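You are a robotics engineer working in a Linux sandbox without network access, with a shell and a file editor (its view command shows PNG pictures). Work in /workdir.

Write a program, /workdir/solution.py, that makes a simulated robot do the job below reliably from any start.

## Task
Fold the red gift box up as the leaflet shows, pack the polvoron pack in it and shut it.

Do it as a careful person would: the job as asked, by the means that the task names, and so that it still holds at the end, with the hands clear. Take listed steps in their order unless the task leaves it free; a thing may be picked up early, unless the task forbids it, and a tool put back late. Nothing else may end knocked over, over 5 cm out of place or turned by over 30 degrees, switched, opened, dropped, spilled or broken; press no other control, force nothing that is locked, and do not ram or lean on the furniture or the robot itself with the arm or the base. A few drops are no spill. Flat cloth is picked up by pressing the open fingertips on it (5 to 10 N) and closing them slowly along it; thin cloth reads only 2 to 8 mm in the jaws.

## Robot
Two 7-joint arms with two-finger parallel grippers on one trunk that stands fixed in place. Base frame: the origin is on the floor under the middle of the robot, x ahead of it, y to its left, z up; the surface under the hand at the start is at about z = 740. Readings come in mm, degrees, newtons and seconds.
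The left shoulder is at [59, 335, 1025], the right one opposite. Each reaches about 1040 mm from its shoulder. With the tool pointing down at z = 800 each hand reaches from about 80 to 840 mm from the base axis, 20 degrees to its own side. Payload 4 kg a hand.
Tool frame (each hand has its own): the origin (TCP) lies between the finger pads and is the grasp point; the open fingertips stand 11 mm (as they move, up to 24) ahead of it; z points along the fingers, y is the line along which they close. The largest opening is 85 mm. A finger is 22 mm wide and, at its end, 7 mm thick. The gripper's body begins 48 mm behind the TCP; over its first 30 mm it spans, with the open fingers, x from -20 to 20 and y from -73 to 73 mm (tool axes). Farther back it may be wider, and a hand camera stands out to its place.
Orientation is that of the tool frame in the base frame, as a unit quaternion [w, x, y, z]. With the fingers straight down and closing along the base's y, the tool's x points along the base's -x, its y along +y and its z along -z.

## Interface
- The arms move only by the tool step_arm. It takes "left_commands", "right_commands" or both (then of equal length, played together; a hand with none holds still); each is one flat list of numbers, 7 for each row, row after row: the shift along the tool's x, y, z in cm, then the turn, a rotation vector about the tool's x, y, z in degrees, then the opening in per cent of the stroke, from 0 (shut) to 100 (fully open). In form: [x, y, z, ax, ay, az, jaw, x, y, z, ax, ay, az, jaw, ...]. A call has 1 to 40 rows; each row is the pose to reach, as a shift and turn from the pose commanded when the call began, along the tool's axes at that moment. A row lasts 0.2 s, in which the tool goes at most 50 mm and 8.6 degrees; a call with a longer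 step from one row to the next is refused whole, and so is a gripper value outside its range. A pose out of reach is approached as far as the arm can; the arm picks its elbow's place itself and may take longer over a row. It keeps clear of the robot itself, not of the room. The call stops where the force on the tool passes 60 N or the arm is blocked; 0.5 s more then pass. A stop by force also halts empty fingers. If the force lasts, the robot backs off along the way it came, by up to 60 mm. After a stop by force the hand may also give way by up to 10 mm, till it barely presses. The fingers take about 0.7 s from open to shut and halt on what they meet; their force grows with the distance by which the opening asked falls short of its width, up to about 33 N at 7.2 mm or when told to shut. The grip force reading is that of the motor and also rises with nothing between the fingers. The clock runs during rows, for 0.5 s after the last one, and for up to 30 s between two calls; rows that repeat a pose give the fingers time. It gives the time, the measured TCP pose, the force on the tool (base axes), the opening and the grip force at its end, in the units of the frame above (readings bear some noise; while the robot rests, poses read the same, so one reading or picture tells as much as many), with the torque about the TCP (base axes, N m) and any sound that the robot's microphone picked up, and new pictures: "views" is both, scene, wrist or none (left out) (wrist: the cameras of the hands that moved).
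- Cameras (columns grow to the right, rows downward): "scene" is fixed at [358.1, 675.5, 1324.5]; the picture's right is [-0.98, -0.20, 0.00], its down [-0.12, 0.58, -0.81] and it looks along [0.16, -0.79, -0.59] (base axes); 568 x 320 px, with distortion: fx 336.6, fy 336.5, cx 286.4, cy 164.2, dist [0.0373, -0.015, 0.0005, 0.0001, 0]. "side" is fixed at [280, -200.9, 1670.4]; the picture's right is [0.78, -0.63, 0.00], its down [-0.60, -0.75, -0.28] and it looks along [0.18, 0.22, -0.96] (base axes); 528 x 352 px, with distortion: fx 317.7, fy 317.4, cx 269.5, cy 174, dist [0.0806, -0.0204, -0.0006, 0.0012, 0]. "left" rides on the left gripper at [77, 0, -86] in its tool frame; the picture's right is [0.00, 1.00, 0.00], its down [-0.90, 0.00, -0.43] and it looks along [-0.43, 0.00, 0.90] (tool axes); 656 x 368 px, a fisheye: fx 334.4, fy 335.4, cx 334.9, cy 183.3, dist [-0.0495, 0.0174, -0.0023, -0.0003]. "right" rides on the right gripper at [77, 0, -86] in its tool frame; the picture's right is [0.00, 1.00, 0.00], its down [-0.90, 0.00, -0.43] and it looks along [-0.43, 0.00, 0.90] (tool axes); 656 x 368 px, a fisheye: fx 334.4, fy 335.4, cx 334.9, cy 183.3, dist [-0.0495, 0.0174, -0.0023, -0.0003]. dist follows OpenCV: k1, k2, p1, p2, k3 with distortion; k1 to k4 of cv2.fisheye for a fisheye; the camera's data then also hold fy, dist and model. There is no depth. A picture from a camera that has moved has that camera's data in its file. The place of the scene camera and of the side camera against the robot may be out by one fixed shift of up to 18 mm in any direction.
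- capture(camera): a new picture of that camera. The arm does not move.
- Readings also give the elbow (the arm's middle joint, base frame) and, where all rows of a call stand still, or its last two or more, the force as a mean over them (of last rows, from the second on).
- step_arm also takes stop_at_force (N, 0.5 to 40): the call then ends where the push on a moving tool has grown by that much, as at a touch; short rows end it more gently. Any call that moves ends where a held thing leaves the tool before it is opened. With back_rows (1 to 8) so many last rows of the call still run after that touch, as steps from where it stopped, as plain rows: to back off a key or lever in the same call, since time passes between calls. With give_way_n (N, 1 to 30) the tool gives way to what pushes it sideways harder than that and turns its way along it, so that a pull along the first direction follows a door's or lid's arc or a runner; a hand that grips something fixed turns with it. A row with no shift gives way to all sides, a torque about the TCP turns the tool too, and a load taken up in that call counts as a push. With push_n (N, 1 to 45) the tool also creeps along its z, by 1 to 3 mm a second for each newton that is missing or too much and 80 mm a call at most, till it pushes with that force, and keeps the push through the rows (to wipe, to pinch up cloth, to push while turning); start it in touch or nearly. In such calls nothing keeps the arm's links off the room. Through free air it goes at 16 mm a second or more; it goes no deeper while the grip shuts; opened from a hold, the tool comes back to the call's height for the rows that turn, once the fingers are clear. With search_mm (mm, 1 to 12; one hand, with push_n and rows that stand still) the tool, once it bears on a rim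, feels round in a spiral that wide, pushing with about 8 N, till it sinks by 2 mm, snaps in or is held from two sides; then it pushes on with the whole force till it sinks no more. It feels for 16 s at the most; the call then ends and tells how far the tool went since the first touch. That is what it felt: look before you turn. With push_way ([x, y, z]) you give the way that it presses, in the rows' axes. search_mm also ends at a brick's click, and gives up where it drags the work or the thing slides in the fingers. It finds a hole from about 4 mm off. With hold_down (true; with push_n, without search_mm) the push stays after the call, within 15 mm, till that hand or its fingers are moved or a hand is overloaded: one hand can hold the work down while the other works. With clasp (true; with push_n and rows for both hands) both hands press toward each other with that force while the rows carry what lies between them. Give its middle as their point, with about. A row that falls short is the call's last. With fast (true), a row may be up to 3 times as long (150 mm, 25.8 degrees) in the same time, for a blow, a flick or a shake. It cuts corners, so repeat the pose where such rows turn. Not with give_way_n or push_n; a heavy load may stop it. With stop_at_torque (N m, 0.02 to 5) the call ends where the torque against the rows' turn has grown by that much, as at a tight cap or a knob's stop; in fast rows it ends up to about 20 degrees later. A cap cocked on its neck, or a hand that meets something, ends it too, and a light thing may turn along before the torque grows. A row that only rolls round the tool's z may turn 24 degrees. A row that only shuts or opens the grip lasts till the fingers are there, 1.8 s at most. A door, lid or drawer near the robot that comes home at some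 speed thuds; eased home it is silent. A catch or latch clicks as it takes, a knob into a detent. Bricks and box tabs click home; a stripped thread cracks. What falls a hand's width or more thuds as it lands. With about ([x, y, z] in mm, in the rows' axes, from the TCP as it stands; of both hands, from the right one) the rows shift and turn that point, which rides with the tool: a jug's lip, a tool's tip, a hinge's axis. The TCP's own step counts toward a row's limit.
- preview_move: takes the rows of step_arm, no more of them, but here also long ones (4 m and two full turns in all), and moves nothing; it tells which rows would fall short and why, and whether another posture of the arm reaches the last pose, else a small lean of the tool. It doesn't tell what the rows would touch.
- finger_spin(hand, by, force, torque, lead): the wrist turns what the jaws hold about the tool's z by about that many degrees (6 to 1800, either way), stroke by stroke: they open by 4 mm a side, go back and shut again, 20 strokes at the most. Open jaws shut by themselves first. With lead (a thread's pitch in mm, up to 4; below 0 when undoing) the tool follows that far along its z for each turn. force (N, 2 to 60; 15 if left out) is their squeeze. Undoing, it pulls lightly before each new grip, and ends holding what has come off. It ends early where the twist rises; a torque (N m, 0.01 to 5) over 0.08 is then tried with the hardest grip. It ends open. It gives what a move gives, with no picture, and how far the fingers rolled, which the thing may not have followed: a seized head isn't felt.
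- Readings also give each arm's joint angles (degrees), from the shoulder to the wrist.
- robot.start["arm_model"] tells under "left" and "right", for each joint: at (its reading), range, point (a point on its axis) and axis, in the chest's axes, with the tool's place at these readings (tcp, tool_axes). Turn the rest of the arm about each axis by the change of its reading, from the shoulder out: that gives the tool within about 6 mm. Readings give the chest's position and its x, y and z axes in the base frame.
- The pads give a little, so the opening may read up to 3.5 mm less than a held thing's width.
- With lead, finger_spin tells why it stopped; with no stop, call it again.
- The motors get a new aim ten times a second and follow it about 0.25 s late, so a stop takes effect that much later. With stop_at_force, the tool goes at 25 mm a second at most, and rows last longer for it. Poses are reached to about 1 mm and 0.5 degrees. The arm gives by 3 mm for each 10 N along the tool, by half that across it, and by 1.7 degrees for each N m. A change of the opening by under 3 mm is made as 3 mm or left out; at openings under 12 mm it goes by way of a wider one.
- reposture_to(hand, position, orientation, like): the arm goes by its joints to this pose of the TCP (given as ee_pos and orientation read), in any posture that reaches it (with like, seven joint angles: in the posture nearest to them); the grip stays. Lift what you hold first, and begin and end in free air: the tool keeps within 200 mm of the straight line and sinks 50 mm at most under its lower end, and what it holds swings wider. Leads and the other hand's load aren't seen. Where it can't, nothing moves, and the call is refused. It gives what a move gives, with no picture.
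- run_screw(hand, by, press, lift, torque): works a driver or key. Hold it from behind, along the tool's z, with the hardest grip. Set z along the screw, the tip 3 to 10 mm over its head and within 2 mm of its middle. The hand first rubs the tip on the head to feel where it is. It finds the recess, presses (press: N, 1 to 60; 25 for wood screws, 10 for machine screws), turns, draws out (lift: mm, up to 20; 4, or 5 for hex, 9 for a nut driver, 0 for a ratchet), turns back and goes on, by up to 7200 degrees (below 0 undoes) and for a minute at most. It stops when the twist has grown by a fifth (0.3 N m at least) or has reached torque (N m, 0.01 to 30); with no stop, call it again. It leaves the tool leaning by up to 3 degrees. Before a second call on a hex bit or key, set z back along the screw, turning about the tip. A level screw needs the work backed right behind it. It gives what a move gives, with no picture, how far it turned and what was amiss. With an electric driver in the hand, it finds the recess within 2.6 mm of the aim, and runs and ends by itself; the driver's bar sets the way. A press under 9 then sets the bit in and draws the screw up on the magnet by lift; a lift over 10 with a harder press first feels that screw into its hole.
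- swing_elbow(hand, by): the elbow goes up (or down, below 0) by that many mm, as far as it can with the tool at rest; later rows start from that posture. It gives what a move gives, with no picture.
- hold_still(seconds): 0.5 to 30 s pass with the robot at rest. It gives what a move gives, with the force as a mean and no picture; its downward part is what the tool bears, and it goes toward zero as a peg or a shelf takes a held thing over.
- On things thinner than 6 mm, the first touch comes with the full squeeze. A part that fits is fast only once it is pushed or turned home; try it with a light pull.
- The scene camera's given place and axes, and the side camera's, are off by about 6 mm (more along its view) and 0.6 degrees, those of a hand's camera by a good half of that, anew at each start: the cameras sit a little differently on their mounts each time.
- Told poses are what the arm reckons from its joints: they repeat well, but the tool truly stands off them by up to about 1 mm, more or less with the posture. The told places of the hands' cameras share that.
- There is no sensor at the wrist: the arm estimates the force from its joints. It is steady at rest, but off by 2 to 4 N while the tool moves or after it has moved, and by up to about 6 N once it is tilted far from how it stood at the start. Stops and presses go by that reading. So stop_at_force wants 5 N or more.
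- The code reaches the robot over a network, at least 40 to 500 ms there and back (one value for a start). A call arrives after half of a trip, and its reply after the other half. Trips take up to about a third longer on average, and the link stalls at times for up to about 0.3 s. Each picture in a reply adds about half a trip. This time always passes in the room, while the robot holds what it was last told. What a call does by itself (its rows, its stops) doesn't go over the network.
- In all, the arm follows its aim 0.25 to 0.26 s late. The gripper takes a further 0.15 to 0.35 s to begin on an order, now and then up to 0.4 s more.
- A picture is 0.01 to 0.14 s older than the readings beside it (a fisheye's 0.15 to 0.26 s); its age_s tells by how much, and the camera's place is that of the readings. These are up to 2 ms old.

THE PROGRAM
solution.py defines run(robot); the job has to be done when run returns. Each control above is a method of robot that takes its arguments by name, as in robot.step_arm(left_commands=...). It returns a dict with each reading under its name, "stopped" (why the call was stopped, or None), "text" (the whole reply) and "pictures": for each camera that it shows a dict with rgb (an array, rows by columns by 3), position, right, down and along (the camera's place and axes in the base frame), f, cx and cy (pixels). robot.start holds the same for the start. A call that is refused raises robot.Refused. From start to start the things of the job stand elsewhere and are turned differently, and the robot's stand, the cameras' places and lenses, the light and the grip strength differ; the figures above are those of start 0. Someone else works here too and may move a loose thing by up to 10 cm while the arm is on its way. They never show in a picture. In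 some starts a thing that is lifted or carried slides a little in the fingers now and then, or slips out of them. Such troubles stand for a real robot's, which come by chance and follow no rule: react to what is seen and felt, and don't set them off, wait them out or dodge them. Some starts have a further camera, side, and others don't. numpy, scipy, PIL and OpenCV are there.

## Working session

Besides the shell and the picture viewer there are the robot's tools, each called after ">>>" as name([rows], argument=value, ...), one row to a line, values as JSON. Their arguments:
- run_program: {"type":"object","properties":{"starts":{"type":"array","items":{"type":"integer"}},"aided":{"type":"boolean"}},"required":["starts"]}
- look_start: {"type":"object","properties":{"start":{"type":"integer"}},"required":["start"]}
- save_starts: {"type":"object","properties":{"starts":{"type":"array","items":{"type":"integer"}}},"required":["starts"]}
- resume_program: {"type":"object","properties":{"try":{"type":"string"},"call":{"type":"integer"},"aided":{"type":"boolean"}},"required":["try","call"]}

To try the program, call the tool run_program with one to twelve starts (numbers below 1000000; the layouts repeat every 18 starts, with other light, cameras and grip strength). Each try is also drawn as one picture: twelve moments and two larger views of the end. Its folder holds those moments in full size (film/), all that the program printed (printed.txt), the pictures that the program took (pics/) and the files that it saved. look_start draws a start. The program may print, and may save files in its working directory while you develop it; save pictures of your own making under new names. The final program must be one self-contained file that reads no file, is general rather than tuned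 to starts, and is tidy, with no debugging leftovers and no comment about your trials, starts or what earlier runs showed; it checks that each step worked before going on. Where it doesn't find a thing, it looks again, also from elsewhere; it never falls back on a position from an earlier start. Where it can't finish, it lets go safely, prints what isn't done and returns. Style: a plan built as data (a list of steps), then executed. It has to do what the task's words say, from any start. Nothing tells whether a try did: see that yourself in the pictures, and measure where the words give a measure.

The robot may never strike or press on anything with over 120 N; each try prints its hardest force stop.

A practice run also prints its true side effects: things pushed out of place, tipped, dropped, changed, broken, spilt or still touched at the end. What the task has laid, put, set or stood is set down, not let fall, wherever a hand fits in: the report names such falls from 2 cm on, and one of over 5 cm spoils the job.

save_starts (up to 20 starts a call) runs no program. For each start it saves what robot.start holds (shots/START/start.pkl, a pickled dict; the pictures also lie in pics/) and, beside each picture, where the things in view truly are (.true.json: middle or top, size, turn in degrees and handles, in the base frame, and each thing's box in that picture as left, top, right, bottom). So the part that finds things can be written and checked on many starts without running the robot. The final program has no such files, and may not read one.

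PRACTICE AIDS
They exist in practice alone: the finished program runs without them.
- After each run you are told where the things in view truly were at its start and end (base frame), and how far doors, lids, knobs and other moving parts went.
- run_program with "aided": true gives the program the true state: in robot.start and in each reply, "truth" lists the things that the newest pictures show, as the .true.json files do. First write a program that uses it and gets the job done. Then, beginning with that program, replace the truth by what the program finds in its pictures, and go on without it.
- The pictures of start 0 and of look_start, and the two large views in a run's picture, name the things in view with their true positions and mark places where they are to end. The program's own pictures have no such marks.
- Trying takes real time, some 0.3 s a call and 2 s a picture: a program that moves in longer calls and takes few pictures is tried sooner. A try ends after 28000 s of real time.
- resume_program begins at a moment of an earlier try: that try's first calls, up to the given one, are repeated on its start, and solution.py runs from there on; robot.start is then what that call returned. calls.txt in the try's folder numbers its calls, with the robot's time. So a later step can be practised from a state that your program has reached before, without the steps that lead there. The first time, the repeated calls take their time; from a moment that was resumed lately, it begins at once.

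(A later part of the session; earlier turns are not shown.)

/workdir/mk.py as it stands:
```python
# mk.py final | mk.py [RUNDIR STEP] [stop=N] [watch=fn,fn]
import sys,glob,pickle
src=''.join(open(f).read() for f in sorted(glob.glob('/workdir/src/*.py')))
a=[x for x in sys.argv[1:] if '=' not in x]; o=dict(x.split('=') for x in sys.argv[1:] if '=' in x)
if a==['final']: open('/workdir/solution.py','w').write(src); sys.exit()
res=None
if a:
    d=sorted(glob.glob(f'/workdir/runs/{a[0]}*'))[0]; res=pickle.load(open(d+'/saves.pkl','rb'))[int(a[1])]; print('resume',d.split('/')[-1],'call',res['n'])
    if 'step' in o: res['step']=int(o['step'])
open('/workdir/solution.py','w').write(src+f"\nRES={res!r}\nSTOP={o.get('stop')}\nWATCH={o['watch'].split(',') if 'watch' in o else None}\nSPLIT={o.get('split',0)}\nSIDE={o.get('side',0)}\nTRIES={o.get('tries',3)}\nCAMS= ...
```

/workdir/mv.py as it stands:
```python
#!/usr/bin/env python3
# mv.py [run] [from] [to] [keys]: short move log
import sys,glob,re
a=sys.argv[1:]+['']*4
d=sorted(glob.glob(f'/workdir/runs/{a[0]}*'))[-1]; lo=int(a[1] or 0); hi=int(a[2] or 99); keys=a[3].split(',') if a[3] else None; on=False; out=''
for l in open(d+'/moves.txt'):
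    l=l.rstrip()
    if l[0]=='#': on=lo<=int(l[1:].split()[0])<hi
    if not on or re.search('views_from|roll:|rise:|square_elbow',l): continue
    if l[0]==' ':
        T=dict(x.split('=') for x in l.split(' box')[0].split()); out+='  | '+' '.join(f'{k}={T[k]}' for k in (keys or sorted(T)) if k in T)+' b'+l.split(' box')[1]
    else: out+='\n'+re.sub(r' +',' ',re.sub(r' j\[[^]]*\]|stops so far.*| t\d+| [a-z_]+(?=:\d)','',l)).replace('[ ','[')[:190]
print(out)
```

```bash
cd /workdir && cat src/b_model.py src/c_sight.py
```

```text
# ---------------------------------------------------------------- the card

CARD = 1.7
PACK_WIDTH, PACK_HEIGHT = 52.0, 26.0


class Panel(NamedTuple):
    """A stiff piece of the blank as it lies flat, hinged to its parent."""
    parent: str
    pivot: tuple
    outward: float
    outline: list


def mirrored(half):
    return half + [(-x, y) for x, y in reversed(half)]


def blank():
    notch = [(10 * cos(a), -102 + 10 * sin(a)) for a in (0, 36, 72)]
    panels = {
        "floor": Panel("", (0, 0), 0, mirrored([(90.8, -51), (90.8, 51)])),
        "front": Panel("floor", (0, -51), -90, mirrored([(88.4, -51), (88.4, -102)] + notch)),
        "back": Panel("floor", (0, 51), 90, mirrored([(88.4, 51), (88.4, 103.2)])),
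        "lid": Panel("back", (0, 103.2), 90, mirrored([(82.4, 103.2), (82.4, 202.8)])),
        "tuck": Panel("lid", (0, 202.8), 90, mirrored(
            [(78.5, 202.8), (78.5, 229), (76.5, 236), (71.5, 243.5), (64, 248), (58, 249)])),
    }
    ear = [(88.4, 53), (131.5, 53), (135, 57), (135, 85.3), (110.5, 99.5), (88.4, 100.8)]
    wing = [(82.4, 105.3), (89, 106.5), (95.3, 109.3), (103.8, 115.5), (112.5, 125.3), (126.3, 147),
            (126.3, 182.8), (82.4, 198)]
    right_half = {
        "outer": ("floor", 90.8, [(90.8, -51), (142.8, -51), (142.8, 51), (90.8, 51)]),
        "top": ("{} outer", 142.8, [(142.8, -48.3), (147.5, -48.3), (147.5, 48.3), (142.8, 48.3)]),
        "inner": ("{} top", 147.5, [(147.5, -48.3), (198, -45.5), (198, 45.5), (147.5, 48.3)]),
        "front ear": ("front", 88.4, [(x, -y) for x, y in ear]),
        "back ear": ("back", 88.4, ear),
        "wing": ("lid", 82.4, wing),
    }
    for side, s in SIDES.items():
        for name, (parent, hinge, outline) in right_half.items():
            panels[f"{side} {name}"] = Panel(parent.format(side), (s * hinge, 0), 90 - 90 * s,
                                             [(s * x, y) for x, y in outline])
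    return panels


def rim(outline, spacing=5.0):
    """Points round an outline, and the outline's direction at each."""
    points, directions = [], []
    for a, b in zip(np.array(outline), np.roll(outline, -1, axis=0)):
        length = np.linalg.norm(b - a)
        count = max(1, round(length / spacing))
        for k in range(count):
            points.append([*(a + (b - a) * (k + 0.5) / count), CARD / 2])
            directions.append([*((b - a) / length), 0])
    return np.array(points), np.array(directions)


SIDES = {"left": -1, "right": 1}
PANELS = blank()
FOLDS = [name for name in PANELS if name != "floor"]
RIMS = {name: rim(panel.outline) for name, panel in PANELS.items()}
FACES = {name: np.concatenate([np.linspace(a, b, 5, endpoint=False)
                               for a, b in zip(panel.outline, np.roll(panel.outline, -1, axis=0))])
         for name, panel in PANELS.items()}


def pack_print():
    """Points of the purple, green and red ovals on the pack's top, in the pack's frame."""
    oval = np.array([(r * 11.3 * cos(a), r * 23 * sin(a), PACK_HEIGHT)
                     for r, step in ((0.5, 90), (0.9, 30)) for a in range(0, 360, step)])
    return {"purple": oval + (51.5, 0, 0), "green": oval[np.abs(oval[:, 1]) > 10], "red": oval - (51.5, 0, 0)}


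def placed(box):
    """Rotation and shift that take each flat panel to its place in the base frame."""
    places = {"floor": (turn(EZ, box["yaw"]), np.array([box["x"], box["y"], box["z"]]))}
    for name in FOLDS:
        panel = PANELS[name]
        rotation, shift = places[panel.parent]
        fold, pivot = turn(level(panel.outward - 90), box[name]), np.r_[panel.pivot, CARD / 2]
        places[name] = rotation @ fold, shift + rotation @ (pivot - fold @ pivot)
    return places


def rims(box):
    """Points, directions and face normals along the edges of all panels."""
    parts = [(RIMS[name][0] @ rotation.T + shift, RIMS[name][1] @ rotation.T,
              np.tile(rotation[:, 2], (len(RIMS[name][0]), 1)))
             for name, (rotation, shift) in placed(box).items()]
    return [np.concatenate(part) for part in zip(*parts)]


# ---------------------------------------------------------------- seeing

SEAT = {"dx": 3.0, "dy": 3.0, "dz": 5.0, "rx": 0.4, "ry": 0.4, "rz": 0.4}   # how far a camera may sit off
SEATS = {f"{hand} {name}": spread for hand in HANDS for name, spread in SEAT.items()}


def sample(image, pixels):
    rows = pixels.reshape(-1, *pixels.shape[-2:]).astype(np.float32)
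    return cv2.remap(image, rows[..., 0], rows[..., 1], cv2.INTER_LINEAR).reshape(pixels.shape[:-1])


class View:
    """One picture of a hand's camera."""

    def __init__(self, hand, picture):
        self.hand, self.picture = hand, picture
        rgb = cv2.GaussianBlur(picture["rgb"].astype(np.float32), (0, 0), 0.7)
        r, g, b = rgb.transpose(2, 0, 1)
        self.redness = (r - g - 0.5 * (g - b)) / (r + g + 30)
        self.colours = {"red": np.clip((self.redness - 0.05) / 0.18, 0, 1),
                        "green": np.clip((g - np.maximum(r, b)) / (g + 30) / 0.2, 0, 1),
                        "purple": np.clip((b - np.maximum(g, 0.85 * r)) / (b + 30) / 0.15, 0, 1)}
        dark = cv2.morphologyEx((rgb.max(2) < 55).astype(np.uint8), cv2.MORPH_OPEN, np.ones((3, 3)))
        self.clear = 1 - cv2.dilate(dark, np.ones((13, 13))).astype(np.float32)
        blobs, _ = cv2.findContours((self.redness > 0.15).astype(np.uint8), cv2.RETR_EXTERNAL,
                                    cv2.CHAIN_APPROX_SIMPLE)
        self.card = cv2.drawContours(np.zeros_like(self.clear), blobs, -1, 1, cv2.FILLED)
        self.penalty = (1 - 2 * self.card) * self.clear

    def pixels(self, points, known):
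        """Projects base-frame points, with the camera's seat corrected by what is known of it."""
        picture = self.picture
        seat = np.array([known[f"{self.hand} {name}"] for name in SEAT])
        axes = np.array([picture["right"], picture["down"], picture["along"]])
        local = ((points - picture["position"]) @ axes.T - seat[:3]) @ turn(seat[3:], 1)
        radius = np.hypot(local[..., 0], local[..., 1]) + 1e-9
        angle = np.minimum(np.arctan2(radius, local[..., 2]), 1.5)
        scale = angle * np.polyval([*picture["dist"][::-1], 1], angle ** 2) / radius
        return (local[..., :2] * scale[..., None] * (picture["f"], picture["fy"])
                + (picture["cx"], picture["cy"]))

    def cover(self, known):
        """The part of the picture that the card should cover."""
        mask = np.zeros_like(self.clear)
        faces = [np.c_[FACES[name], np.full(len(FACES[name]), height)] @ rotation.T + shift
                 for name, (rotation, shift) in placed(known).items() for height in (0, CARD)]
        corners = np.round(self.pixels(np.concatenate(faces), known) * 8).astype(np.int32)
        for face in np.split(corners, np.cumsum([len(face) for face in faces])[:-1]):
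            cv2.fillPoly(mask, [face], 1, shift=3)
        return mask

    def mismatch(self, known):
        """How many pixels the model and the picture disagree on, beyond a constant."""
        return float(np.vdot(self.cover(known), self.penalty))

    def overlap(self, known):
        """Pixels that are card in both the model and the picture, and in either of them."""
        cover, card = self.cover(known) > 0, self.card > 0
        blobs = cv2.connectedComponents(card.astype(np.uint8))[1]
        card &= np.isin(blobs, blobs[cover])
        return np.array([self.clear[cover & card].sum(), self.clear[cover | card].sum()])

    def edges(self, known, reach):
        """Matches the model's outline with the card's, which may lie `reach` pixels off."""
        points, directions, faces = rims(known)
        at = self.pixels(points, known)
        along = self.pixels(points + directions, known) - at
        length = np.linalg.norm(along, axis=1)
        normal = along[:, ::-1] * (1, -1) / (length[:, None] + 1e-9)
        cover, beside = self.cover(known), np.arange(3, 6)[:, None, None] * normal
        ahead, behind = sample(cover, at + beside).max(0), sample(cover, at - beside).max(0)
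        normal = normal * np.where(ahead < behind, 1, -1)[:, None]
        face = np.sign(((self.pixels(points + faces, known) - at) * normal).sum(1)) * CARD / 2
        at = self.pixels(points + faces * face[:, None], known)

        steps = np.arange(-reach - 3, reach + 3.01, 0.5)[:, None]
        line = at + steps[..., None] * normal
        redness, clear = sample(self.redness, line), sample(self.clear, line)
        fall = redness[4:-8] - redness[8:-4]
        plausible = (redness[:-12] > 0.17) & (redness[12:] < 0.13) & (clear[12:] > 0.5)
        score = fall * plausible * np.exp(-0.5 * (steps[6:-6] / reach) ** 2)
        best = score.argmax(0)
        near = np.abs(np.arange(len(fall))[:, None] - best) <= 3
        weight = np.maximum(fall - 0.3 * fall[best, np.arange(len(best))], 0) * near + 1e-9
        target = at + normal * ((weight * steps[6:-6]).sum(0) / weight.sum(0))[:, None]
        shows = (np.minimum(ahead, behind) < 0.1) & (length > 0.25) & (clear[len(steps) // 2 + 6] > 0.9)
        return Edges(self, shows, face[shows], normal[shows], target[shows], score.max(0)[shows] > 0.03)


class Edges(NamedTuple):
    """The rim points that should show against the background in a view, and where they were found."""
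    view: View
    shows: np.ndarray
    face: np.ndarray
    normal: np.ndarray
    target: np.ndarray
    found: np.ndarray

    def misses(self, known, points, faces):
        at = self.view.pixels(points[self.shows] + faces[self.shows] * self.face[:, None], known)
        return ((at - self.target) * self.normal).sum(1)


class Fit(NamedTuple):
    """Values of the model, and the shares of the card's outline and area that they explain."""
    values: dict
    outline: float
    area: float

    @property
    def is_good(self):
        return self.outline > 0.5 and self.area > 0.93


def fit(views, guess, spread, reaches=(14, 10, 7, 5, 3, 3)):
    """Moves the values named in `spread` (their likely errors) till model and pictures agree."""
    names, prior = list(spread), 1 / np.array(list(spread.values()), float) ** 2
    known = dict(guess)

    def misses(values):
        points, _, faces = rims(values)
        return np.concatenate([e.misses(values, points, faces) for e in edges])

    for reach in reaches:
        edges = [view.edges(known, reach) for view in views]
        found = np.concatenate([e.found for e in edges])
        miss = misses(known)
        slopes = np.array([(misses({**known, name: known[name] + 0.05}) - miss) / 0.05 for name in names]).T
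        away = np.array([known[name] - guess[name] for name in names])
        change = np.zeros(len(names))
        for _ in range(5):
            weight = 0.5 * found / (1 + ((miss + slopes @ change) / (0.4 * reach)) ** 2) ** 2
            system = slopes.T @ (slopes * weight[:, None]) + np.diag(prior)
            change = -np.linalg.solve(system, slopes.T @ (weight * miss) + prior * away)
        known.update({name: known[name] + step for name, step in zip(names, change)})
    hits = (found & (np.abs(miss + slopes @ change) < 1.5)).sum()
    both, either = sum(view.overlap(known) for view in views)
    return Fit(known, hits / max(len(miss), 60), both / max(either, 1))


def mismatch(views, values):
    return sum(view.mismatch(values) for view in views)


def explain(views, guesses, spread, folds):
    """The best fit from the guesses, the likeliest first; the `folds` named may stand at any angle."""
    cost = partial(mismatch, views)

    def better(result, rival):
        return rival if rival.area > result.area + 0.005 else result

    def improved(result):
        for name in folds:
            angles = range(-50 if name.endswith(("ear", "lid")) else 0, 91, 10)
            other = min(({**result.values, name: angle} for angle in angles), key=cost)
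            if cost(other) < cost(result.values) - 100:
                result = better(result, fit(views, other, spread))
        return result

    fits = [fit(views, guess, spread) for guess in guesses]
    best = improved(reduce(better, fits))
    return best if best.area > 0.97 else reduce(better, map(improved, fits), best)


def relocated(views, guess, reach):
    """The guess, shifted by up to `reach` and turned to where it covers the card best."""
    cost = partial(mismatch, views)

    def settled(values):
        for step in (30, 15, 6):
            before = None
            while values is not before:
                before = values
                values = min([values] + [{**values, name: values[name] + sign * size} for sign in (-1, 1)
                                         for name, size in (("x", step), ("y", step), ("yaw", step / 3))], key=cost)
        return values

    xs, ys = (guess[name] + np.arange(-far, far + 1, 75) for name, far in zip("xy", reach))
    rough = [min(({**guess, "x": x, "y": y, "yaw": wrap(guess["yaw"] + swing)} for x in xs for y in ys), key=cost)
             for swing in range(0, 360, 30)]
    return min(map(settled, [guess, *sorted(rough, key=cost)[:5]]), key=cost)


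class Match(NamedTuple):
    """The sum and the median of how well a thing's colours match (0 to 1) if it lies in a frame."""
    score: float
    quality: float
    frame: Frame


def search(views, known, marks, centre, reach, cell):
    """Finds a thing by its `marks` (points in its frame, by colour) within `reach` of `centre`."""
    def best_place(centre, reach, cell, yaw):
        x, y = np.meshgrid(*(c + np.arange(-r, r + cell / 2, cell) for c, r in zip(centre, reach)))
        places = np.c_[x.ravel(), y.ravel(), np.full(x.size, known["z"])]
        matches = []
        for colour, points in marks.items():
            points = places[:, None] + points @ turn(EZ, yaw).T
            total, weight = 0.003, 0.01
            for view in views:
                pixels = view.pixels(points, known)
                clear = sample(view.clear, pixels)
                total, weight = total + clear * sample(view.colours[colour], pixels), weight + clear
            matches.append((total / weight).mean(1))
        best = np.sum(matches, axis=0).argmax()
        return Match(np.sum(matches, axis=0)[best], np.median(matches, axis=0)[best], Frame(places[best], wrap(yaw)))

    def refined(match):
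        for scale in (1, 0.35, 0.12):
            match = max((best_place(match.frame.origin[:2], (cell * scale,) * 2, cell * scale / 3,
                                    match.frame.yaw + 4 * scale * k) for k in range(-3, 4)), key=lambda m: m.score)
        return match

    rough = sorted((best_place(centre, reach, cell, yaw) for yaw in range(0, 360, 12)), key=lambda m: -m.score)
    return max(map(refined, rough[:10]), key=lambda m: m.score)
```

```bash
cd /workdir && ls runs | tail -20; cat runs/050_start9/dev.txt | tail -30; ./mv.py 050_start9 13 14 | cut -c1-170
```

```text
046_start0
046_start14
046_start2
046_start3
047_start2
048_start14
048_start3
048_start4
048_start6
048_start7
048_start8
049_start14
050_start10
050_start11
050_start12
050_start13
050_start15
050_start16
050_start17
050_start9
  pack [ 548.8 -153.4  -89.9] (548.0, -155.0, 753.0, -89.0, 0)
  pack [ 449.6 -270.9  179. ] (449.0, -270.0, 753.0, -180.0, 0)
#4 calibrate the cameras n50 t122
  look n62 ok=True sh0.99/0.99 box 373,55,-66 err [ 0.1  0.2 -0.1] 
  look n74 ok=True sh0.99/0.99 box 406,25,-0 err [-1.   0.3 -0.4] 
#5 lift the tuck's edge n91 t206
  look n107 ok=True sh0.99/0.99 box 406,26,-0 err [-1.4  1.7 -0.3] tu=16(16)
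#6 lift the front wall's edge n107 t236
  look n123 ok=True sh0.90/0.99 box 406,29,-0 err [-1.5  1.6 -0.2] fr=18(18)
#7 raise the front wall n123 t267
  look n139 ok=True sh0.97/0.99 box 405,33,-0 err [-1.9  1.6 -0.1] fr=90(86) LFE=-36(-35) RFE=-35(-35)
#8 raise the back wall n139 t301
  look n159 ok=True sh0.97/0.99 box 405,28,-1 err [-1.9  0.4 -0.2] fr=90(86) ba=84(84) li=-24(-27) tu=-1(5) LBE=-45(-42) RBE=-38(-42)
#9 lift the right end's edge n159 t350
  look n174 ok=True sh0.70/0.97 box 405,130,-90 err [-0.4  1.3 -0.4] 
  look n191 ok=True sh0.73/0.98 box 404,133,-91 err [-1.1 -0.  -0.6] RI=19(20)
#10 lift the left end's edge n191 t423
  look n208 ok=True sh0.69/0.97 box 404,130,-90 err [-0.8  1.  -0.1] LI=17(18)
#11 fold the right ears in n208 t458
  look n226 ok=True sh0.90/0.98 box 405,130,-90 err [-1.5  1.  -0.2] RFE=89(87) RBE=96(87)
#12 fold the left ears in n226 t509
  look n245 ok=True sh0.87/0.99 box 403,130,-90 err [-2.9 -0.1 -0.1] LFE=88(87) LBE=89(86) RBE=96(86)
#13 raise and lock the right end n245 t567
  look n273 ok=True sh0.68/0.98 box 405,131,-90 err [-1.6  0.1 -0.2] RO=51(52) RT=59(30) RI=49(77) RBE=96(88)
  retry 1 n 273 raise and lock the right end
  look n297 ok=True sh0.69/0.98 box 408,134,-90 err [ 0.5 -0.6  0.2] RO=49(52) RT=74(32) RI=78(77) RBE=96(88)
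  retry 2 n 297 raise and lock the right end
  ! 309 t712 lock_end:1117 L[-85.3  -0.   14.3] F[-2  0  2] w24.0 g0 j[ -5  39 -31 121  39  31 125] stopped in row 4 (right hand): the held thing left the tool; the commanded pose is now the 
  look n322 ok=True sh0.72/0.98 box 410,137,-89 err [ 1.5 -0.8  0.8] RO=48(52) RT=79(33) RI=96(77) RBE=96(88)
NOT DONE raise and lock the right end

#13 raise and lock the right end
248:632 L[-90.2 0.2 70.2] F[-2 -1 2] w36.4 g0 R[215. -0.6 100.1] F[-1 2 2] w0.0 g26
249:1091 L[-89.9 0. 16.9] F[0 -1 1] w36.4 g0
250:1092 L[-89.6 0.1 17.2] F[0 1 1] w2.0 g26
251:1095 L[-88.9 1. 8.2] F[-2 0 13] w2.0 g26
252:1096 L[-88.5 0.9 6.6] F[-3 -4 19] w2.0 g26
253:1098 R[200.2 -0. 18.4] F[-2 1 2] w30.0 g0
254:1099 R[125.1 -0.2 79.6] F[-1 3 2] w30.0 g1
255:1101 R[205.2 -0.5 46.6] F[-3 2 2] w30.0 g0
256:1104 R[215.2 -0.5 21.5] F[-2 2 2] w0.0 g26
257:1105 R[87.2 0.2 62.5] F[-1 2 1] w0.0 g26
258:1111 R[85.5 0. 51.9] F[-1 0 3] w0.0 g25
259:1112 R[134.4 -0.7 60.5] F[0 3 3] w44.8 g0
260:1113 R[77.5 -0.2 41.3] F[4 0 4] w30.4 g1
261:1117 L[-85. 0.3 6.5] F[-1 -1 1] w24.0 g0
262:1118 L[-84.8 0.1 0.9] F[-3 -4 20] w24.4 g2
263:1120 R[80. -0.3 11.4] F[-1 1 1] w24.8 g0
264:1121 R[88.6 -0.4 14.8] F[-3 1 -1] w6.4 g14
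265:1122 R[88.6 1.8 1.6] F[6 -2 22] w6.4 g14
266:1123 R[88.4 -0.6 12.1] F[-1 0 0] w30.8 g0
267:1124 R[88.6 -0.6 100.2] F[0 1 -1] w30.4 g0
268:1125 L[-88.2 0.4 90.1] F[-2 1 2] w30.4 g0
275:632 L[-89.6 -0.1 70.2] F[-2 -1 1] w35.6 g0 R[215.3 -0.2 99.8] F[-1 3 2] w0.0 g25
276:1091 L[-89.8 -0.7 16.8] F[-1 -1 1] w35.6 g0
277:1092 L[-89. -0.4 17.3] F[0 0 2] w2.0 g26
278:1095 L[-88.4 0.1 15.1] F[-2 -6 27] w2.0 g26
279:1096 L[-88.4 0.6 14.5] F[-2 -5 23] w2.0 g26
280:1108 R[179.9 -0.1 24.8] F[0 1 3] w0.0 g26
281:1109 R[91.8 -0.1 56. ] F[0 3 3] w0.0 g25
282:1111 R[88.5 -0.2 54.7] F[7 -1 11] w0.0 g25
283:1112 R[134.8 -0.2 60.4] F[-1 3 2] w44.4 g0
284:1113 R[76.4 -0.1 41.7] F[4 0 4] w31.2 g1
285:1117 L[-85.3 0.1 13.5] F[0 -1 1] w24.0 g0
286:1118 L[-85. 0.4 0.9] F[-3 -4 18] w24.4 g2
287:1120 R[79.5 -0.5 11.5] F[-2 1 -1] w24.8 g1
288:1121 R[85.9 -0.7 15.5] F[-7 2 -1] w6.4 g16
289:1122 R[86.2 1.5 2.6] F[1 -1 24] w6.4 g16
290:1123 R[88.5 -0.4 12.1] F[-2 1 -1] w30.0 g0
291:1124 R[88.5 0.3 100.3] F[-1 0 -1] w29.6 g0
292:1125 L[-88. -0.1 90.5] F[-2 0 2] w30.4 g0
299:632 L[-89.9 -0.2 70.2] F[-1 2 1] w36.8 g0 R[215. -0.9 100.1] F[-1 1 2] w0.0 g26
300:1091 L[-90.2 -0.1 17.1] F[-2 -1 2] w36.8 g0
301:1092 L[-89. 0.1 17.3] F[-1 -1 1] w2.0 g26
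302:1095 L[-88.6 0.6 14.8] F[-2 -7 25] w2.0 g26
303:1096 L[-88.4 0.8 14.1] F[-1 -5 22] w2.0 g26
304:1108 R[179.7 -0.2 24.8] F[0 3 2] w0.0 g26
305:1109 R[92. 0.1 55.9] F[0 3 1] w0.0 g26
306:1111 R[89.8 -0. 54.7] F[8 0 11] w0.0 g22
307:1112 R[135.1 -0.5 60.7] F[-2 3 1] w44.0 g0
308:1113 R[77.2 -0.2 40. ] F[1 -1 4] w31.2 g2
309:1117 L[-85.3 -0. 14.3] F[-2 0 2] w24.0 g0 stopped in row 4 (right hand): the held thing left the tool; the commanded pose is now the measured one
310:1117 L[-85.3 -0.1 14.1] F[-2 -1 2] w24.0 g0 R[76.9 -0.5 38. ] F[-1 0 1] w30.4 g0
311:1118 L[-85.3 -0. 1. ] F[-3 -3 19] w24.4 g2
312:1120 R[80. 0.5 10.7] F[0 1 0] w26.4 g0
313:1121 R[86. -0.3 14.6] F[-6 0 0] w6.4 g14
314:1122 R[86.3 1.9 1.8] F[2 -3 22] w6.4 g14
315:1123 R[88.2 0.1 12.3] F[0 1 0] w30.0 g0
316:1124 R[88.1 -0.3 100.3] F[1 1 1] w30.0 g0
317:1125 L[-87.8 -0.2 89.6] F[-3 -1 1] w29.6 g0
```

```bash
cd /workdir && for r in 050_start9 050_start10 050_start11 050_start12 050_start13 050_start15 050_start16 050_start17 048_start3 048_start4 048_start6 048_start7 048_start8; do echo == $r; grep -E "lock_end:(1095|1096|1111|1113|1121|1122|1123) " runs/$r/moves.txt | sed -E 's/ j\[[^]]*\]//g; s/lock_end//; s/ t[0-9]+ / /; s/ +/ /g' | awk '{printf "%s | ", $0} /:1123/{print ""}' | sed -E 's/heard/H/g' | cut -c1-420; done
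```

```text
== 050_start9
251 :1095 L[-88.9 1. 8.2] F[-2 0 13] w2.0 g26  | 252 :1096 L[-88.5 0.9 6.6] F[-3 -4 19] w2.0 g26  | 258 :1111 R[85.5 0. 51.9] F[-1 0 3] w0.0 g25  | 260 :1113 R[77.5 -0.2 41.3] F[4 0 4] w30.4 g1  | 264 :1121 R[88.6 -0.4 14.8] F[-3 1 -1] w6.4 g14  | 265 :1122 R[88.6 1.8 1.6] F[ 6 -2 22] w6.4 g14  | 266 :1123 R[88.4 -0.6 12.1] F[-1 0 0] w30.8 g0  | 
278 :1095 L[-88.4 0.1 15.1] F[-2 -6 27] w2.0 g26  | 279 :1096 L[-88.4 0.6 14.5] F[-2 -5 23] w2.0 g26  | 282 :1111 R[88.5 -0.2 54.7] F[ 7 -1 11] w0.0 g25  | 284 :1113 R[76.4 -0.1 41.7] F[4 0 4] w31.2 g1  | 288 :1121 R[85.9 -0.7 15.5] F[-7 2 -1] w6.4 g16  | 289 :1122 R[86.2 1.5 2.6] F[ 1 -1 24] w6.4 g16  | 290 :1123 R[88.5 -0.4 12.1] F[-2 1 -1] w30.0 g0  | 
302 :1095 L[-88.6 0.6 14.8] F[-2 -7 25] w2.0 g26  | 303 :1096 L[-88.4 0.8 14.1] F[-1 -5 22] w2.0 g26  | 306 :1111 R[89.8 -0. 54.7] F[ 8 0 11] w0.0 g22  | 308 :1113 R[77.2 -0.2 40. ] F[ 1 -1 4] w31.2 g2  | 313 :1121 R[86. -0.3 14.6] F[-6 0 0] w6.4 g14  | 314 :1122 R[86.3 1.9 1.8] F[ 2 -3 22] w6.4 g14  | 315 :1123 R[88.2 0.1 12.3] F[0 1 0] w30.0 g0  | 
== 050_start10
244 :1095 L[-88.2 0.1 7.8] F[ 1 -3 9] w1.9 g30  | 245 :1096 L[-88.4 0.1 4.9] F[ 0 -3 15] w1.9 g30  | 251 :1111 R[85.4 0.4 54.2] F[ 1 -1 10] w0.0 g26  | 253 :1113 R[77.9 0.1 41.5] F[ 2 -1 4] w30.4 g2  | 258 :1121 R[88.5 -0.3 15.7] F[-3 0 -1] w6.5 g16  | 259 :1122 R[88.8 1.6 1.5] F[ 5 -4 24] w6.5 g18 H: click | 260 :1123 R[88.4 -0.3 11.8] F[-1 0 0] w30.4 g0  | 
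271 :1095 R[88.8 0.2 16.8] F[ 5 -6 25] w6.5 g36  | 272 :1096 R[88.7 0.3 16.8] F[ 3 -5 18] w6.5 g36  | 278 :1111 L[-84.4 -0.1 51.7] F[-1 -1 8] w0.0 g29  | 280 :1113 L[-78.5 -0.5 38.8] F[-3 0 0] w29.5 g1  | 284 :1121 L[-88. -0.1 15.9] F[ 1 0 -2] w6.5 g18  | 285 :1122 L[-88.3 1.8 1.3] F[-2 -2 30] w6.5 g18 H: click | 286 :1123 L[-88.4 0.1 11.8] F[ 1 0 -1] w29.5 g0  | 
== 050_start11
245 :1095 L[-88.4 0.4 8. ] F[-2 -3 10] w2.0 g27  | 246 :1096 L[-88.3 0.5 5.8] F[-1 -4 16] w2.0 g27  | 252 :1111 R[84.9 0.2 54.8] F[ 3 -1 10] w0.0 g23  | 254 :1113 R[76.5 -0.2 39.8] F[0 0 1] w31.1 g0 stopped in row 14 (right hand): the held thing left the tool; the commanded pose is now the measured one  | 255 :1113 L[-88.1 0.8 5.3] F[ 0 -4 16] w2.0 g27 R[77.3 -0.1 38.3] F[0 0 3] w31.1 g0  | 259 :1121 R[89.7 0.3 15.2]
272 :1095 R[89.4 0.2 16.4] F[ 7 -4 24] w6.4 g33  | 273 :1096 R[89.4 0.3 16.4] F[ 5 -3 19] w6.4 g33  | 279 :1111 L[-84.8 0.3 51.8] F[-1 -1 6] w0.0 g27  | 281 :1113 L[-77.2 0.1 38.5] F[-1 -1 0] w30.5 g1  | 285 :1121 L[-88.9 -0.1 15.3] F[ 2 -1 1] w6.4 g14  | 286 :1122 L[-88.1 1.4 0.9] F[-6 -5 28] w6.4 g14 H: click | 287 :1123 L[-88.3 -0.3 12. ] F[ 1 0 -2] w30.0 g0  | 
== 050_start12
255 :1095 L[-88.8 0.6 7.1] F[ 1 -1 6] w2.1 g19  | 256 :1096 L[-88.7 0.5 5.2] F[ 2 -1 15] w2.1 g20  | 262 :1111 R[84.7 0.2 54.5] F[ 1 -3 10] w0.0 g15  | 264 :1113 R[76.3 -0.1 40.5] F[ 0 -1 4] w30.4 g0  | 268 :1121 R[89.2 -0.2 15.2] F[-3 0 -2] w6.5 g24  | 269 :1122 R[89.1 0.9 5.9] F[ 8 -8 32] w6.5 g25 H: click | 270 :1123 R[88.9 -0.1 12.1] F[-2 -1 0] w29.9 g0  | 
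281 :1095 R[88.3 0.2 17.4] F[ 5 -6 26] w6.5 g25  | 282 :1096 R[88.3 0.3 17.4] F[ 2 -3 16] w6.5 g24  | 288 :1111 L[-84.5 0.1 52.1] F[0 1 8] w0.0 g20  | 290 :1113 L[-77.6 0.1 38.5] F[-1 1 3] w29.1 g2  | 294 :1121 L[-86.7 0.4 14.6] F[-1 0 0] w6.5 g24 stopped in row 4 (right hand): the force on the tool passed its limit at 60 N (the readings are from after the stop); the commanded pose is now the measured one stops so fa
== 050_start13
237 :1095 L[-89.1 0.6 8. ] F[ 2 -1 9] w2.4 g29  | 238 :1096 L[-88.6 0.6 4.5] F[ 2 0 15] w1.9 g28  | 244 :1111 R[85. 0.4 54.4] F[ 2 0 10] w0.0 g25  | 246 :1113 R[76.8 0.4 41.3] F[2 0 2] w31.2 g1  | 250 :1121 R[89.8 0.4 15.7] F[ 3 2 -2] w6.4 g15  | 251 :1122 R[89.5 2.1 1.4] F[ 9 0 22] w6.4 g15 H: click | 252 :1123 R[88.9 -0.1 12.3] F[-1 1 -1] w30.1 g0  | 
263 :1095 R[88.8 0.1 16.8] F[ 5 -5 25] w6.4 g35  | 264 :1096 R[88.8 0.3 16.8] F[ 3 -3 18] w6.4 g35  | 270 :1111 L[-85.8 0.2 52.2] F[ 1 0 10] w0.0 g28  | 272 :1113 L[-77.2 -0.1 38.3] F[1 1 2] w30.7 g1  | 276 :1121 L[-87.7 0.2 14.5] F[ 5 3 -2] w6.4 g34  | 277 :1122 L[-87.9 1.4 6. ] F[-2 -5 45] w6.4 g35 H: click | 278 :1123 L[-88.6 0.4 11.4] F[1 1 1] w30.4 g0  | 
== 050_start15
237 :1095 L[-89. 0.8 8.3] F[ 0 -1 13] w1.9 g34  | 238 :1096 L[-88.9 0.9 7.8] F[-1 -3 24] w1.9 g35  | 244 :1111 R[84.4 1. 54.4] F[1 0 8] w0.0 g31  | 246 :1113 R[76.7 0.4 40.5] F[3 2 3] w29.6 g1  | 250 :1121 R[89. 0.7 15.4] F[2 2 1] w6.3 g13  | 251 :1122 R[88.6 2. 1.2] F[ 8 -3 21] w5.9 g12 H: click | 252 :1123 R[89. 0.3 12.2] F[ 0 1 -1] w30.0 g0  | 
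263 :1095 R[88.9 0.7 17.3] F[ 6 -4 25] w6.3 g41  | 264 :1096 R[88.8 0.8 17.3] F[ 4 -2 18] w6.3 g41  | 270 :1111 L[-85.3 -0.1 52.3] F[-2 -1 8] w0.0 g34  | 272 :1113 L[-77.6 0. 38.4] F[-3 -1 3] w30.0 g1  | 276 :1121 L[-88.3 0.4 15.9] F[0 1 0] w6.3 g14  | 277 :1122 L[-88.3 1.8 1. ] F[-2 -4 29] w6.3 g14 H: click | 278 :1123 L[-88.1 -0.1 11.8] F[ 2 -1 1] w30.3 g0  | 
== 050_start16
233 :1095 L[-88.8 0.4 6.8] F[-1 -2 8] w2.0 g19  | 234 :1096 L[-88.4 0.6 5.8] F[-3 -4 20] w2.0 g19  | 240 :1111 R[84.4 0. 54.4] F[ 1 -1 9] w0.0 g15  | 242 :1113 R[76.1 -0.2 40.6] F[ 0 -2 3] w31.2 g1  | 246 :1121 R[89. -0.2 14.7] F[-1 -1 -2] w6.4 g25  | 247 :1122 R[89. 1.5 3.3] F[ 8 -4 26] w6.4 g25 H: click | 248 :1123 R[88.4 -0.7 11.8] F[ 1 -1 0] w30.4 g0  | 
260 :1095 R[88.8 0.1 16.9] F[ 5 -6 24] w6.4 g25  | 261 :1096 R[88.7 0.2 16.9] F[ 3 -5 17] w6.4 g25  | 267 :1111 L[-85.6 0.1 52. ] F[ 0 -3 9] w0.0 g20  | 269 :1113 L[-77.7 0.3 38.9] F[-2 -1 4] w30.0 g2  | 273 :1121 L[-88.9 -0.1 15.1] F[ 1 0 -1] w6.4 g25  | 274 :1122 L[-88.9 1.5 1.2] F[-3 -3 31] w6.4 g25 H: click | 275 :1123 L[-89.2 -0.2 12.1] F[ 1 -1 0] w29.6 g0  | 
== 050_start17
258 :1095 L[-89.2 0.7 7.4] F[0 0 9] w2.0 g22  | 259 :1096 L[-88.9 0.8 5.8] F[-1 -2 18] w2.0 g22  | 265 :1111 R[84.7 0.7 54.4] F[ 0 -2 9] w0.0 g18  | 267 :1113 R[76.2 -0.1 39.7] F[ 2 -1 2] w31.3 g0  | 271 :1121 R[88. -0.5 14.7] F[-2 1 -3] w6.4 g28  | 272 :1122 R[88.1 0.9 6.2] F[ 7 -7 31] w6.4 g28 H: click | 273 :1123 R[88.6 -0.2 11.5] F[ 1 -2 -2] w29.6 g0  | 
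284 :1095 R[88.5 -0.1 16.6] F[ 8 -7 21] w6.4 g28  | 285 :1096 R[88.5 0. 16.6] F[ 6 -6 16] w6.4 g28  | 291 :1111 L[-84.9 -0.2 52.7] F[ 0 -1 9] w0.0 g22  | 293 :1113 L[-77.3 0.2 39. ] F[0 1 2] w31.3 g0  | 297 :1121 L[-87.9 -0.4 14.9] F[0 3 0] w6.4 g28  | 298 :1122 L[-87.9 1.2 2.2] F[-3 -3 35] w6.4 g28 H: click | 299 :1123 L[-88.4 -0.1 12. ] F[0 0 0] w30.4 g0  | 
== 048_start3
266 :1095 R[89.5 1.1 6.2] F[11 -5 34] w6.5 g22 H: click | 267 :1096 R[88.4 -0.4 12. ] F[-1 -1 -3] w30.1 g0  | 293 :1095 L[-88.8 1.3 1.4] F[-4 -3 31] w6.5 g17 H: click | 294 :1096 L[-88.2 -0.1 12. ] F[ 0 -1 -1] w30.1 g0  | 
== 048_start4
266 :1095 R[88.4 1. 3.7] F[10 -6 29] w6.3 g22 H: click stops so far: 1, the hardest at 60 N | 267 :1096 R[88.6 -0.7 11.7] F[ 0 -1 0] w30.0 g0 stops so far: 1, the hardest at 60 N | 292 :1095 L[-90.5 2.4 1.2] F[-8 -1 32] w6.3 g22 H: click stops so far: 1, the hardest at 60 N | 293 :1096 L[-88.9 0.5 12.1] F[-1 0 -1] w29.7 g0 stops so far: 1, the hardest at 60 N | 
== 048_start6
260 :1095 R[88.5 1.8 1.4] F[ 6 -2 24] w6.4 g15 H: click | 261 :1096 R[88.7 -0.4 12.2] F[0 1 0] w30.4 g0  | 286 :1095 L[-88.1 1.7 1.1] F[-6 -6 32] w6.4 g16 H: click | 287 :1096 L[-88.4 -0.1 12. ] F[-2 -1 0] w30.4 g0  | 
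== 048_start7
264 :1095 R[88.8 2.2 1.1] F[ 7 -3 26] w6.5 g14 H: click | 265 :1096 R[88.7 0.1 11. ] F[1 0 1] w30.5 g0  | 290 :1095 L[-87.5 1.4 1.1] F[-5 -3 29] w6.5 g13 H: click | 291 :1096 L[-88.2 0.3 11.7] F[-1 1 -2] w29.5 g0  | 
== 048_start8
259 :1095 R[88.2 1. 5.3] F[ 8 -7 32] w6.5 g25 H: click | 260 :1096 R[88.8 -0.4 11.4] F[ 1 -1 -2] w29.5 g0  | 285 :1095 L[-87.9 2.1 1.6] F[-2 -3 33] w6.5 g25 H: click | 286 :1096 L[-88.3 0.2 11.7] F[2 2 0] w30.4 g0  | 
```

```bash
cd /workdir && cat sec.py; cat mv.py; ls runs/050_start9
```

```text
# sec.py RUN side [i0:i1] : X-Z sections from trace.pkl
import sys,glob,pickle
exec(open('/workdir/vt.py').read())
d=sorted(glob.glob(f'/workdir/runs/{sys.argv[1]}*'))[-1] if sys.argv[1]!='last' else sorted(glob.glob('/workdir/runs/*'))[-1]
side=sys.argv[2]; s=SIDES[side]; tr=pickle.load(open(d+'/trace.pkl','rb'))
if len(sys.argv)>3: tr=tr[slice(*[int(x) if x else None for x in sys.argv[3].split(':')])]
x0,x1=(20,150) if len(sys.argv)<5 else map(int,sys.argv[4].split(','))
sc=2.0 if x1-x0<150 else 1.3; ims=[]; last={}
for n,ln,T,r,K in tr:
    last.update(T); T=last
    im=np.full((int(125*sc),int((x1-x0)*sc),3),255,np.uint8)
    P=lambda p:np.round(np.c_[(np.array(p)[:,0]-x0)*sc,(118-np.array(p)[:,1])*sc]*16).astype(np.int32)
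    o,t,i=(T.get(f'{side} {k}',0) for k in('outer','top','inner')); E=lambda a:np.array([cos(a),sin(a)])
    a=np.array([90.8,.85]); b=a+52*E(o); c=b+4.7*E(o+t); e=c+50.5*E(o+t+i)
    cv2.polylines(im,[P([(0,.85),a,b,c,e])],False,(0,0,220),2,cv2.LINE_AA,4)
    cv2.polylines(im,[P([(88.4,2),(88.4,50.5)])],False,(0,160,255),2,cv2.LINE_AA,4)
    w,*xyz=r[side+'_orientation']; A=Rotation.from_quat([*xyz,w]).as_matrix(); B=turn(EZ,-T['yaw']); W=max(0,r[side+'_width'])
    p=B@(r[side+'_ee_pos']+A[:,2]*tip_ahead(W)-np.array([T['x'],T['y'],740])); A=B@A
    for f in(1,-1):
        q=[p+A[:,1]*f*(W/2+u)-A[:,2]*v for u,v in((0,0),(7,0),(7,7),(13,7),(13,38),(0,38))]
        cv2.polylines(im,[P([(s*k[0],k[2]) for k in q])],True,(60,60,60),1,cv2.LINE_AA,4)
    F=B@np.array(r[side+'_contact_force'])
    cv2.putText(im,f"{n}:{ln} {o:.0f}/{t:.0f}/{i:.0f}",(2,12),0,.42,(0,0,0),1); cv2.putText(im,f"F{s*F[0]:.0f},{F[2]:.0f} w{W:.0f} g{r[side+'_grasp_force']:.0f} fb{T.get('front',0):.0f},{T.get('back',0):.0f}",(2,26),0,.42,(0,0,0),1)
    cv2.rectangle(im,(0,0),(im.shape[1]-1,im.shape[0]-1),(200,200,200)); ims.append(im)
tile(ims,5)
#!/usr/bin/env python3
# mv.py [run] [from] [to] [keys]: short move log
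import sys,glob,re
a=sys.argv[1:]+['']*4
d=sorted(glob.glob(f'/workdir/runs/{a[0]}*'))[-1]; lo=int(a[1] or 0); hi=int(a[2] or 99); keys=a[3].split(',') if a[3] else None; on=False; out=''
for l in open(d+'/moves.txt'):
    l=l.rstrip()
    if l[0]=='#': on=lo<=int(l[1:].split()[0])<hi
    if not on or re.search('views_from|roll:|rise:|square_elbow',l): continue
    if l[0]==' ':
        T=dict(x.split('=') for x in l.split(' box')[0].split()); out+='  | '+' '.join(f'{k}={T[k]}' for k in (keys or sorted(T)) if k in T)+' b'+l.split(' box')[1]
    else: out+='\n'+re.sub(r' +',' ',re.sub(r' j\[[^]]*\]|stops so far.*| t\d+| [a-z_]+(?=:\d)','',l)).replace('[ ','[')[:190]
print(out)
calls.txt
dev.txt
film
film.png
look011.pkl
look021.pkl
look062.pkl
look074.pkl
look107.pkl
look123.pkl
look139.pkl
look159.pkl
look174.pkl
look191.pkl
look208.pkl
look226.pkl
look245.pkl
look273.pkl
look297.pkl
look322.pkl
moves.txt
pics
printed.txt
saves.pkl
solution.py
```

```bash
cd /workdir && python3 mk.py 050_start9 13 stop=14 watch=lock_end split=1 tries=1; for r in 050_start9 050_start10 050_start11 050_start12 050_start13; do grep -E "lock_end:(1098|1099|1101|1104|1105|1111|1112) " runs/$r/moves.txt | head -7 | sed -E 's/ j\[[^]]*\]//g; s/lock_end//; s/ t[0-9]+ / /; s/ +/ /g' | tr '\n' '|'; echo; done
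```

```text
resume 050_start9 call 245
253 :1098 R[200.2 -0. 18.4] F[-2 1 2] w30.0 g0 |254 :1099 R[125.1 -0.2 79.6] F[-1 3 2] w30.0 g1 |255 :1101 R[205.2 -0.5 46.6] F[-3 2 2] w30.0 g0 |256 :1104 R[215.2 -0.5 21.5] F[-2 2 2] w0.0 g26 |257 :1105 R[87.2 0.2 62.5] F[-1 2 1] w0.0 g26 |258 :1111 R[85.5 0. 51.9] F[-1 0 3] w0.0 g25 |259 :1112 R[134.4 -0.7 60.5] F[0 3 3] w44.8 g0 |
246 :1098 R[200.7 -0.4 17.5] F[ 0 -1 0] w30.0 g0 |247 :1099 R[124.6 -0.3 79.6] F[1 1 0] w30.0 g0 |248 :1101 R[205.6 -0.2 46.2] F[-1 0 -1] w30.0 g0 |249 :1104 R[215.4 -0.2 22. ] F[-1 -1 -2] w0.0 g28 |250 :1105 R[87.1 -0.2 63.1] F[ 1 -1 2] w0.0 g29 |251 :1111 R[85.4 0.4 54.2] F[ 1 -1 10] w0.0 g26 |252 :1112 R[134.4 -0.6 60.4] F[-1 1 0] w44.9 g0 |
247 :1098 R[200.6 -0.5 17.9] F[ 1 1 -2] w30.0 g0 |248 :1099 R[124.9 -0. 79.9] F[ 1 -1 -1] w30.0 g0 |249 :1101 R[206. -0.4 46.4] F[ 0 0 -1] w30.0 g0 |250 :1104 R[215.5 -0.1 22. ] F[ 0 1 -1] w0.0 g27 |251 :1105 R[87. -0.4 63.5] F[3 1 1] w0.0 g27 |252 :1111 R[84.9 0.2 54.8] F[ 3 -1 10] w0.0 g23 |253 :1112 R[134.7 -0.2 60.6] F[-1 0 0] w44.5 g0 |
257 :1098 R[200.3 -0.1 18. ] F[-1 -1 0] w29.9 g0 |258 :1099 R[124.9 0.4 79.4] F[-1 0 -1] w29.9 g0 |259 :1101 R[205.5 -0.3 46.8] F[-2 0 1] w29.9 g0 |260 :1104 R[215. -0.3 22.2] F[-1 1 0] w0.0 g20 |261 :1105 R[87.4 0. 63.6] F[ 1 -2 2] w0.0 g20 |262 :1111 R[84.7 0.2 54.5] F[ 1 -3 10] w0.0 g15 |263 :1112 R[134.9 -0.5 60.5] F[ 0 0 -1] w43.9 g0 |
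239 :1098 R[200.7 -0.5 18.4] F[-3 0 0] w30.1 g0 |240 :1099 R[125.1 -0.6 79.2] F[-1 -1 -1] w30.1 g0 |241 :1101 R[205.8 0.1 47. ] F[-3 -1 -2] w30.1 g0 |242 :1104 R[215.1 0.1 21.6] F[ 1 -2 -1] w0.0 g28 |243 :1105 R[87.3 0.3 63.7] F[ 2 -1 2] w0.0 g28 |244 :1111 R[85. 0.4 54.4] F[ 2 0 10] w0.0 g25 |245 :1112 R[134.6 0.4 61.1] F[ 0 1 -1] w43.5 g0 |
```

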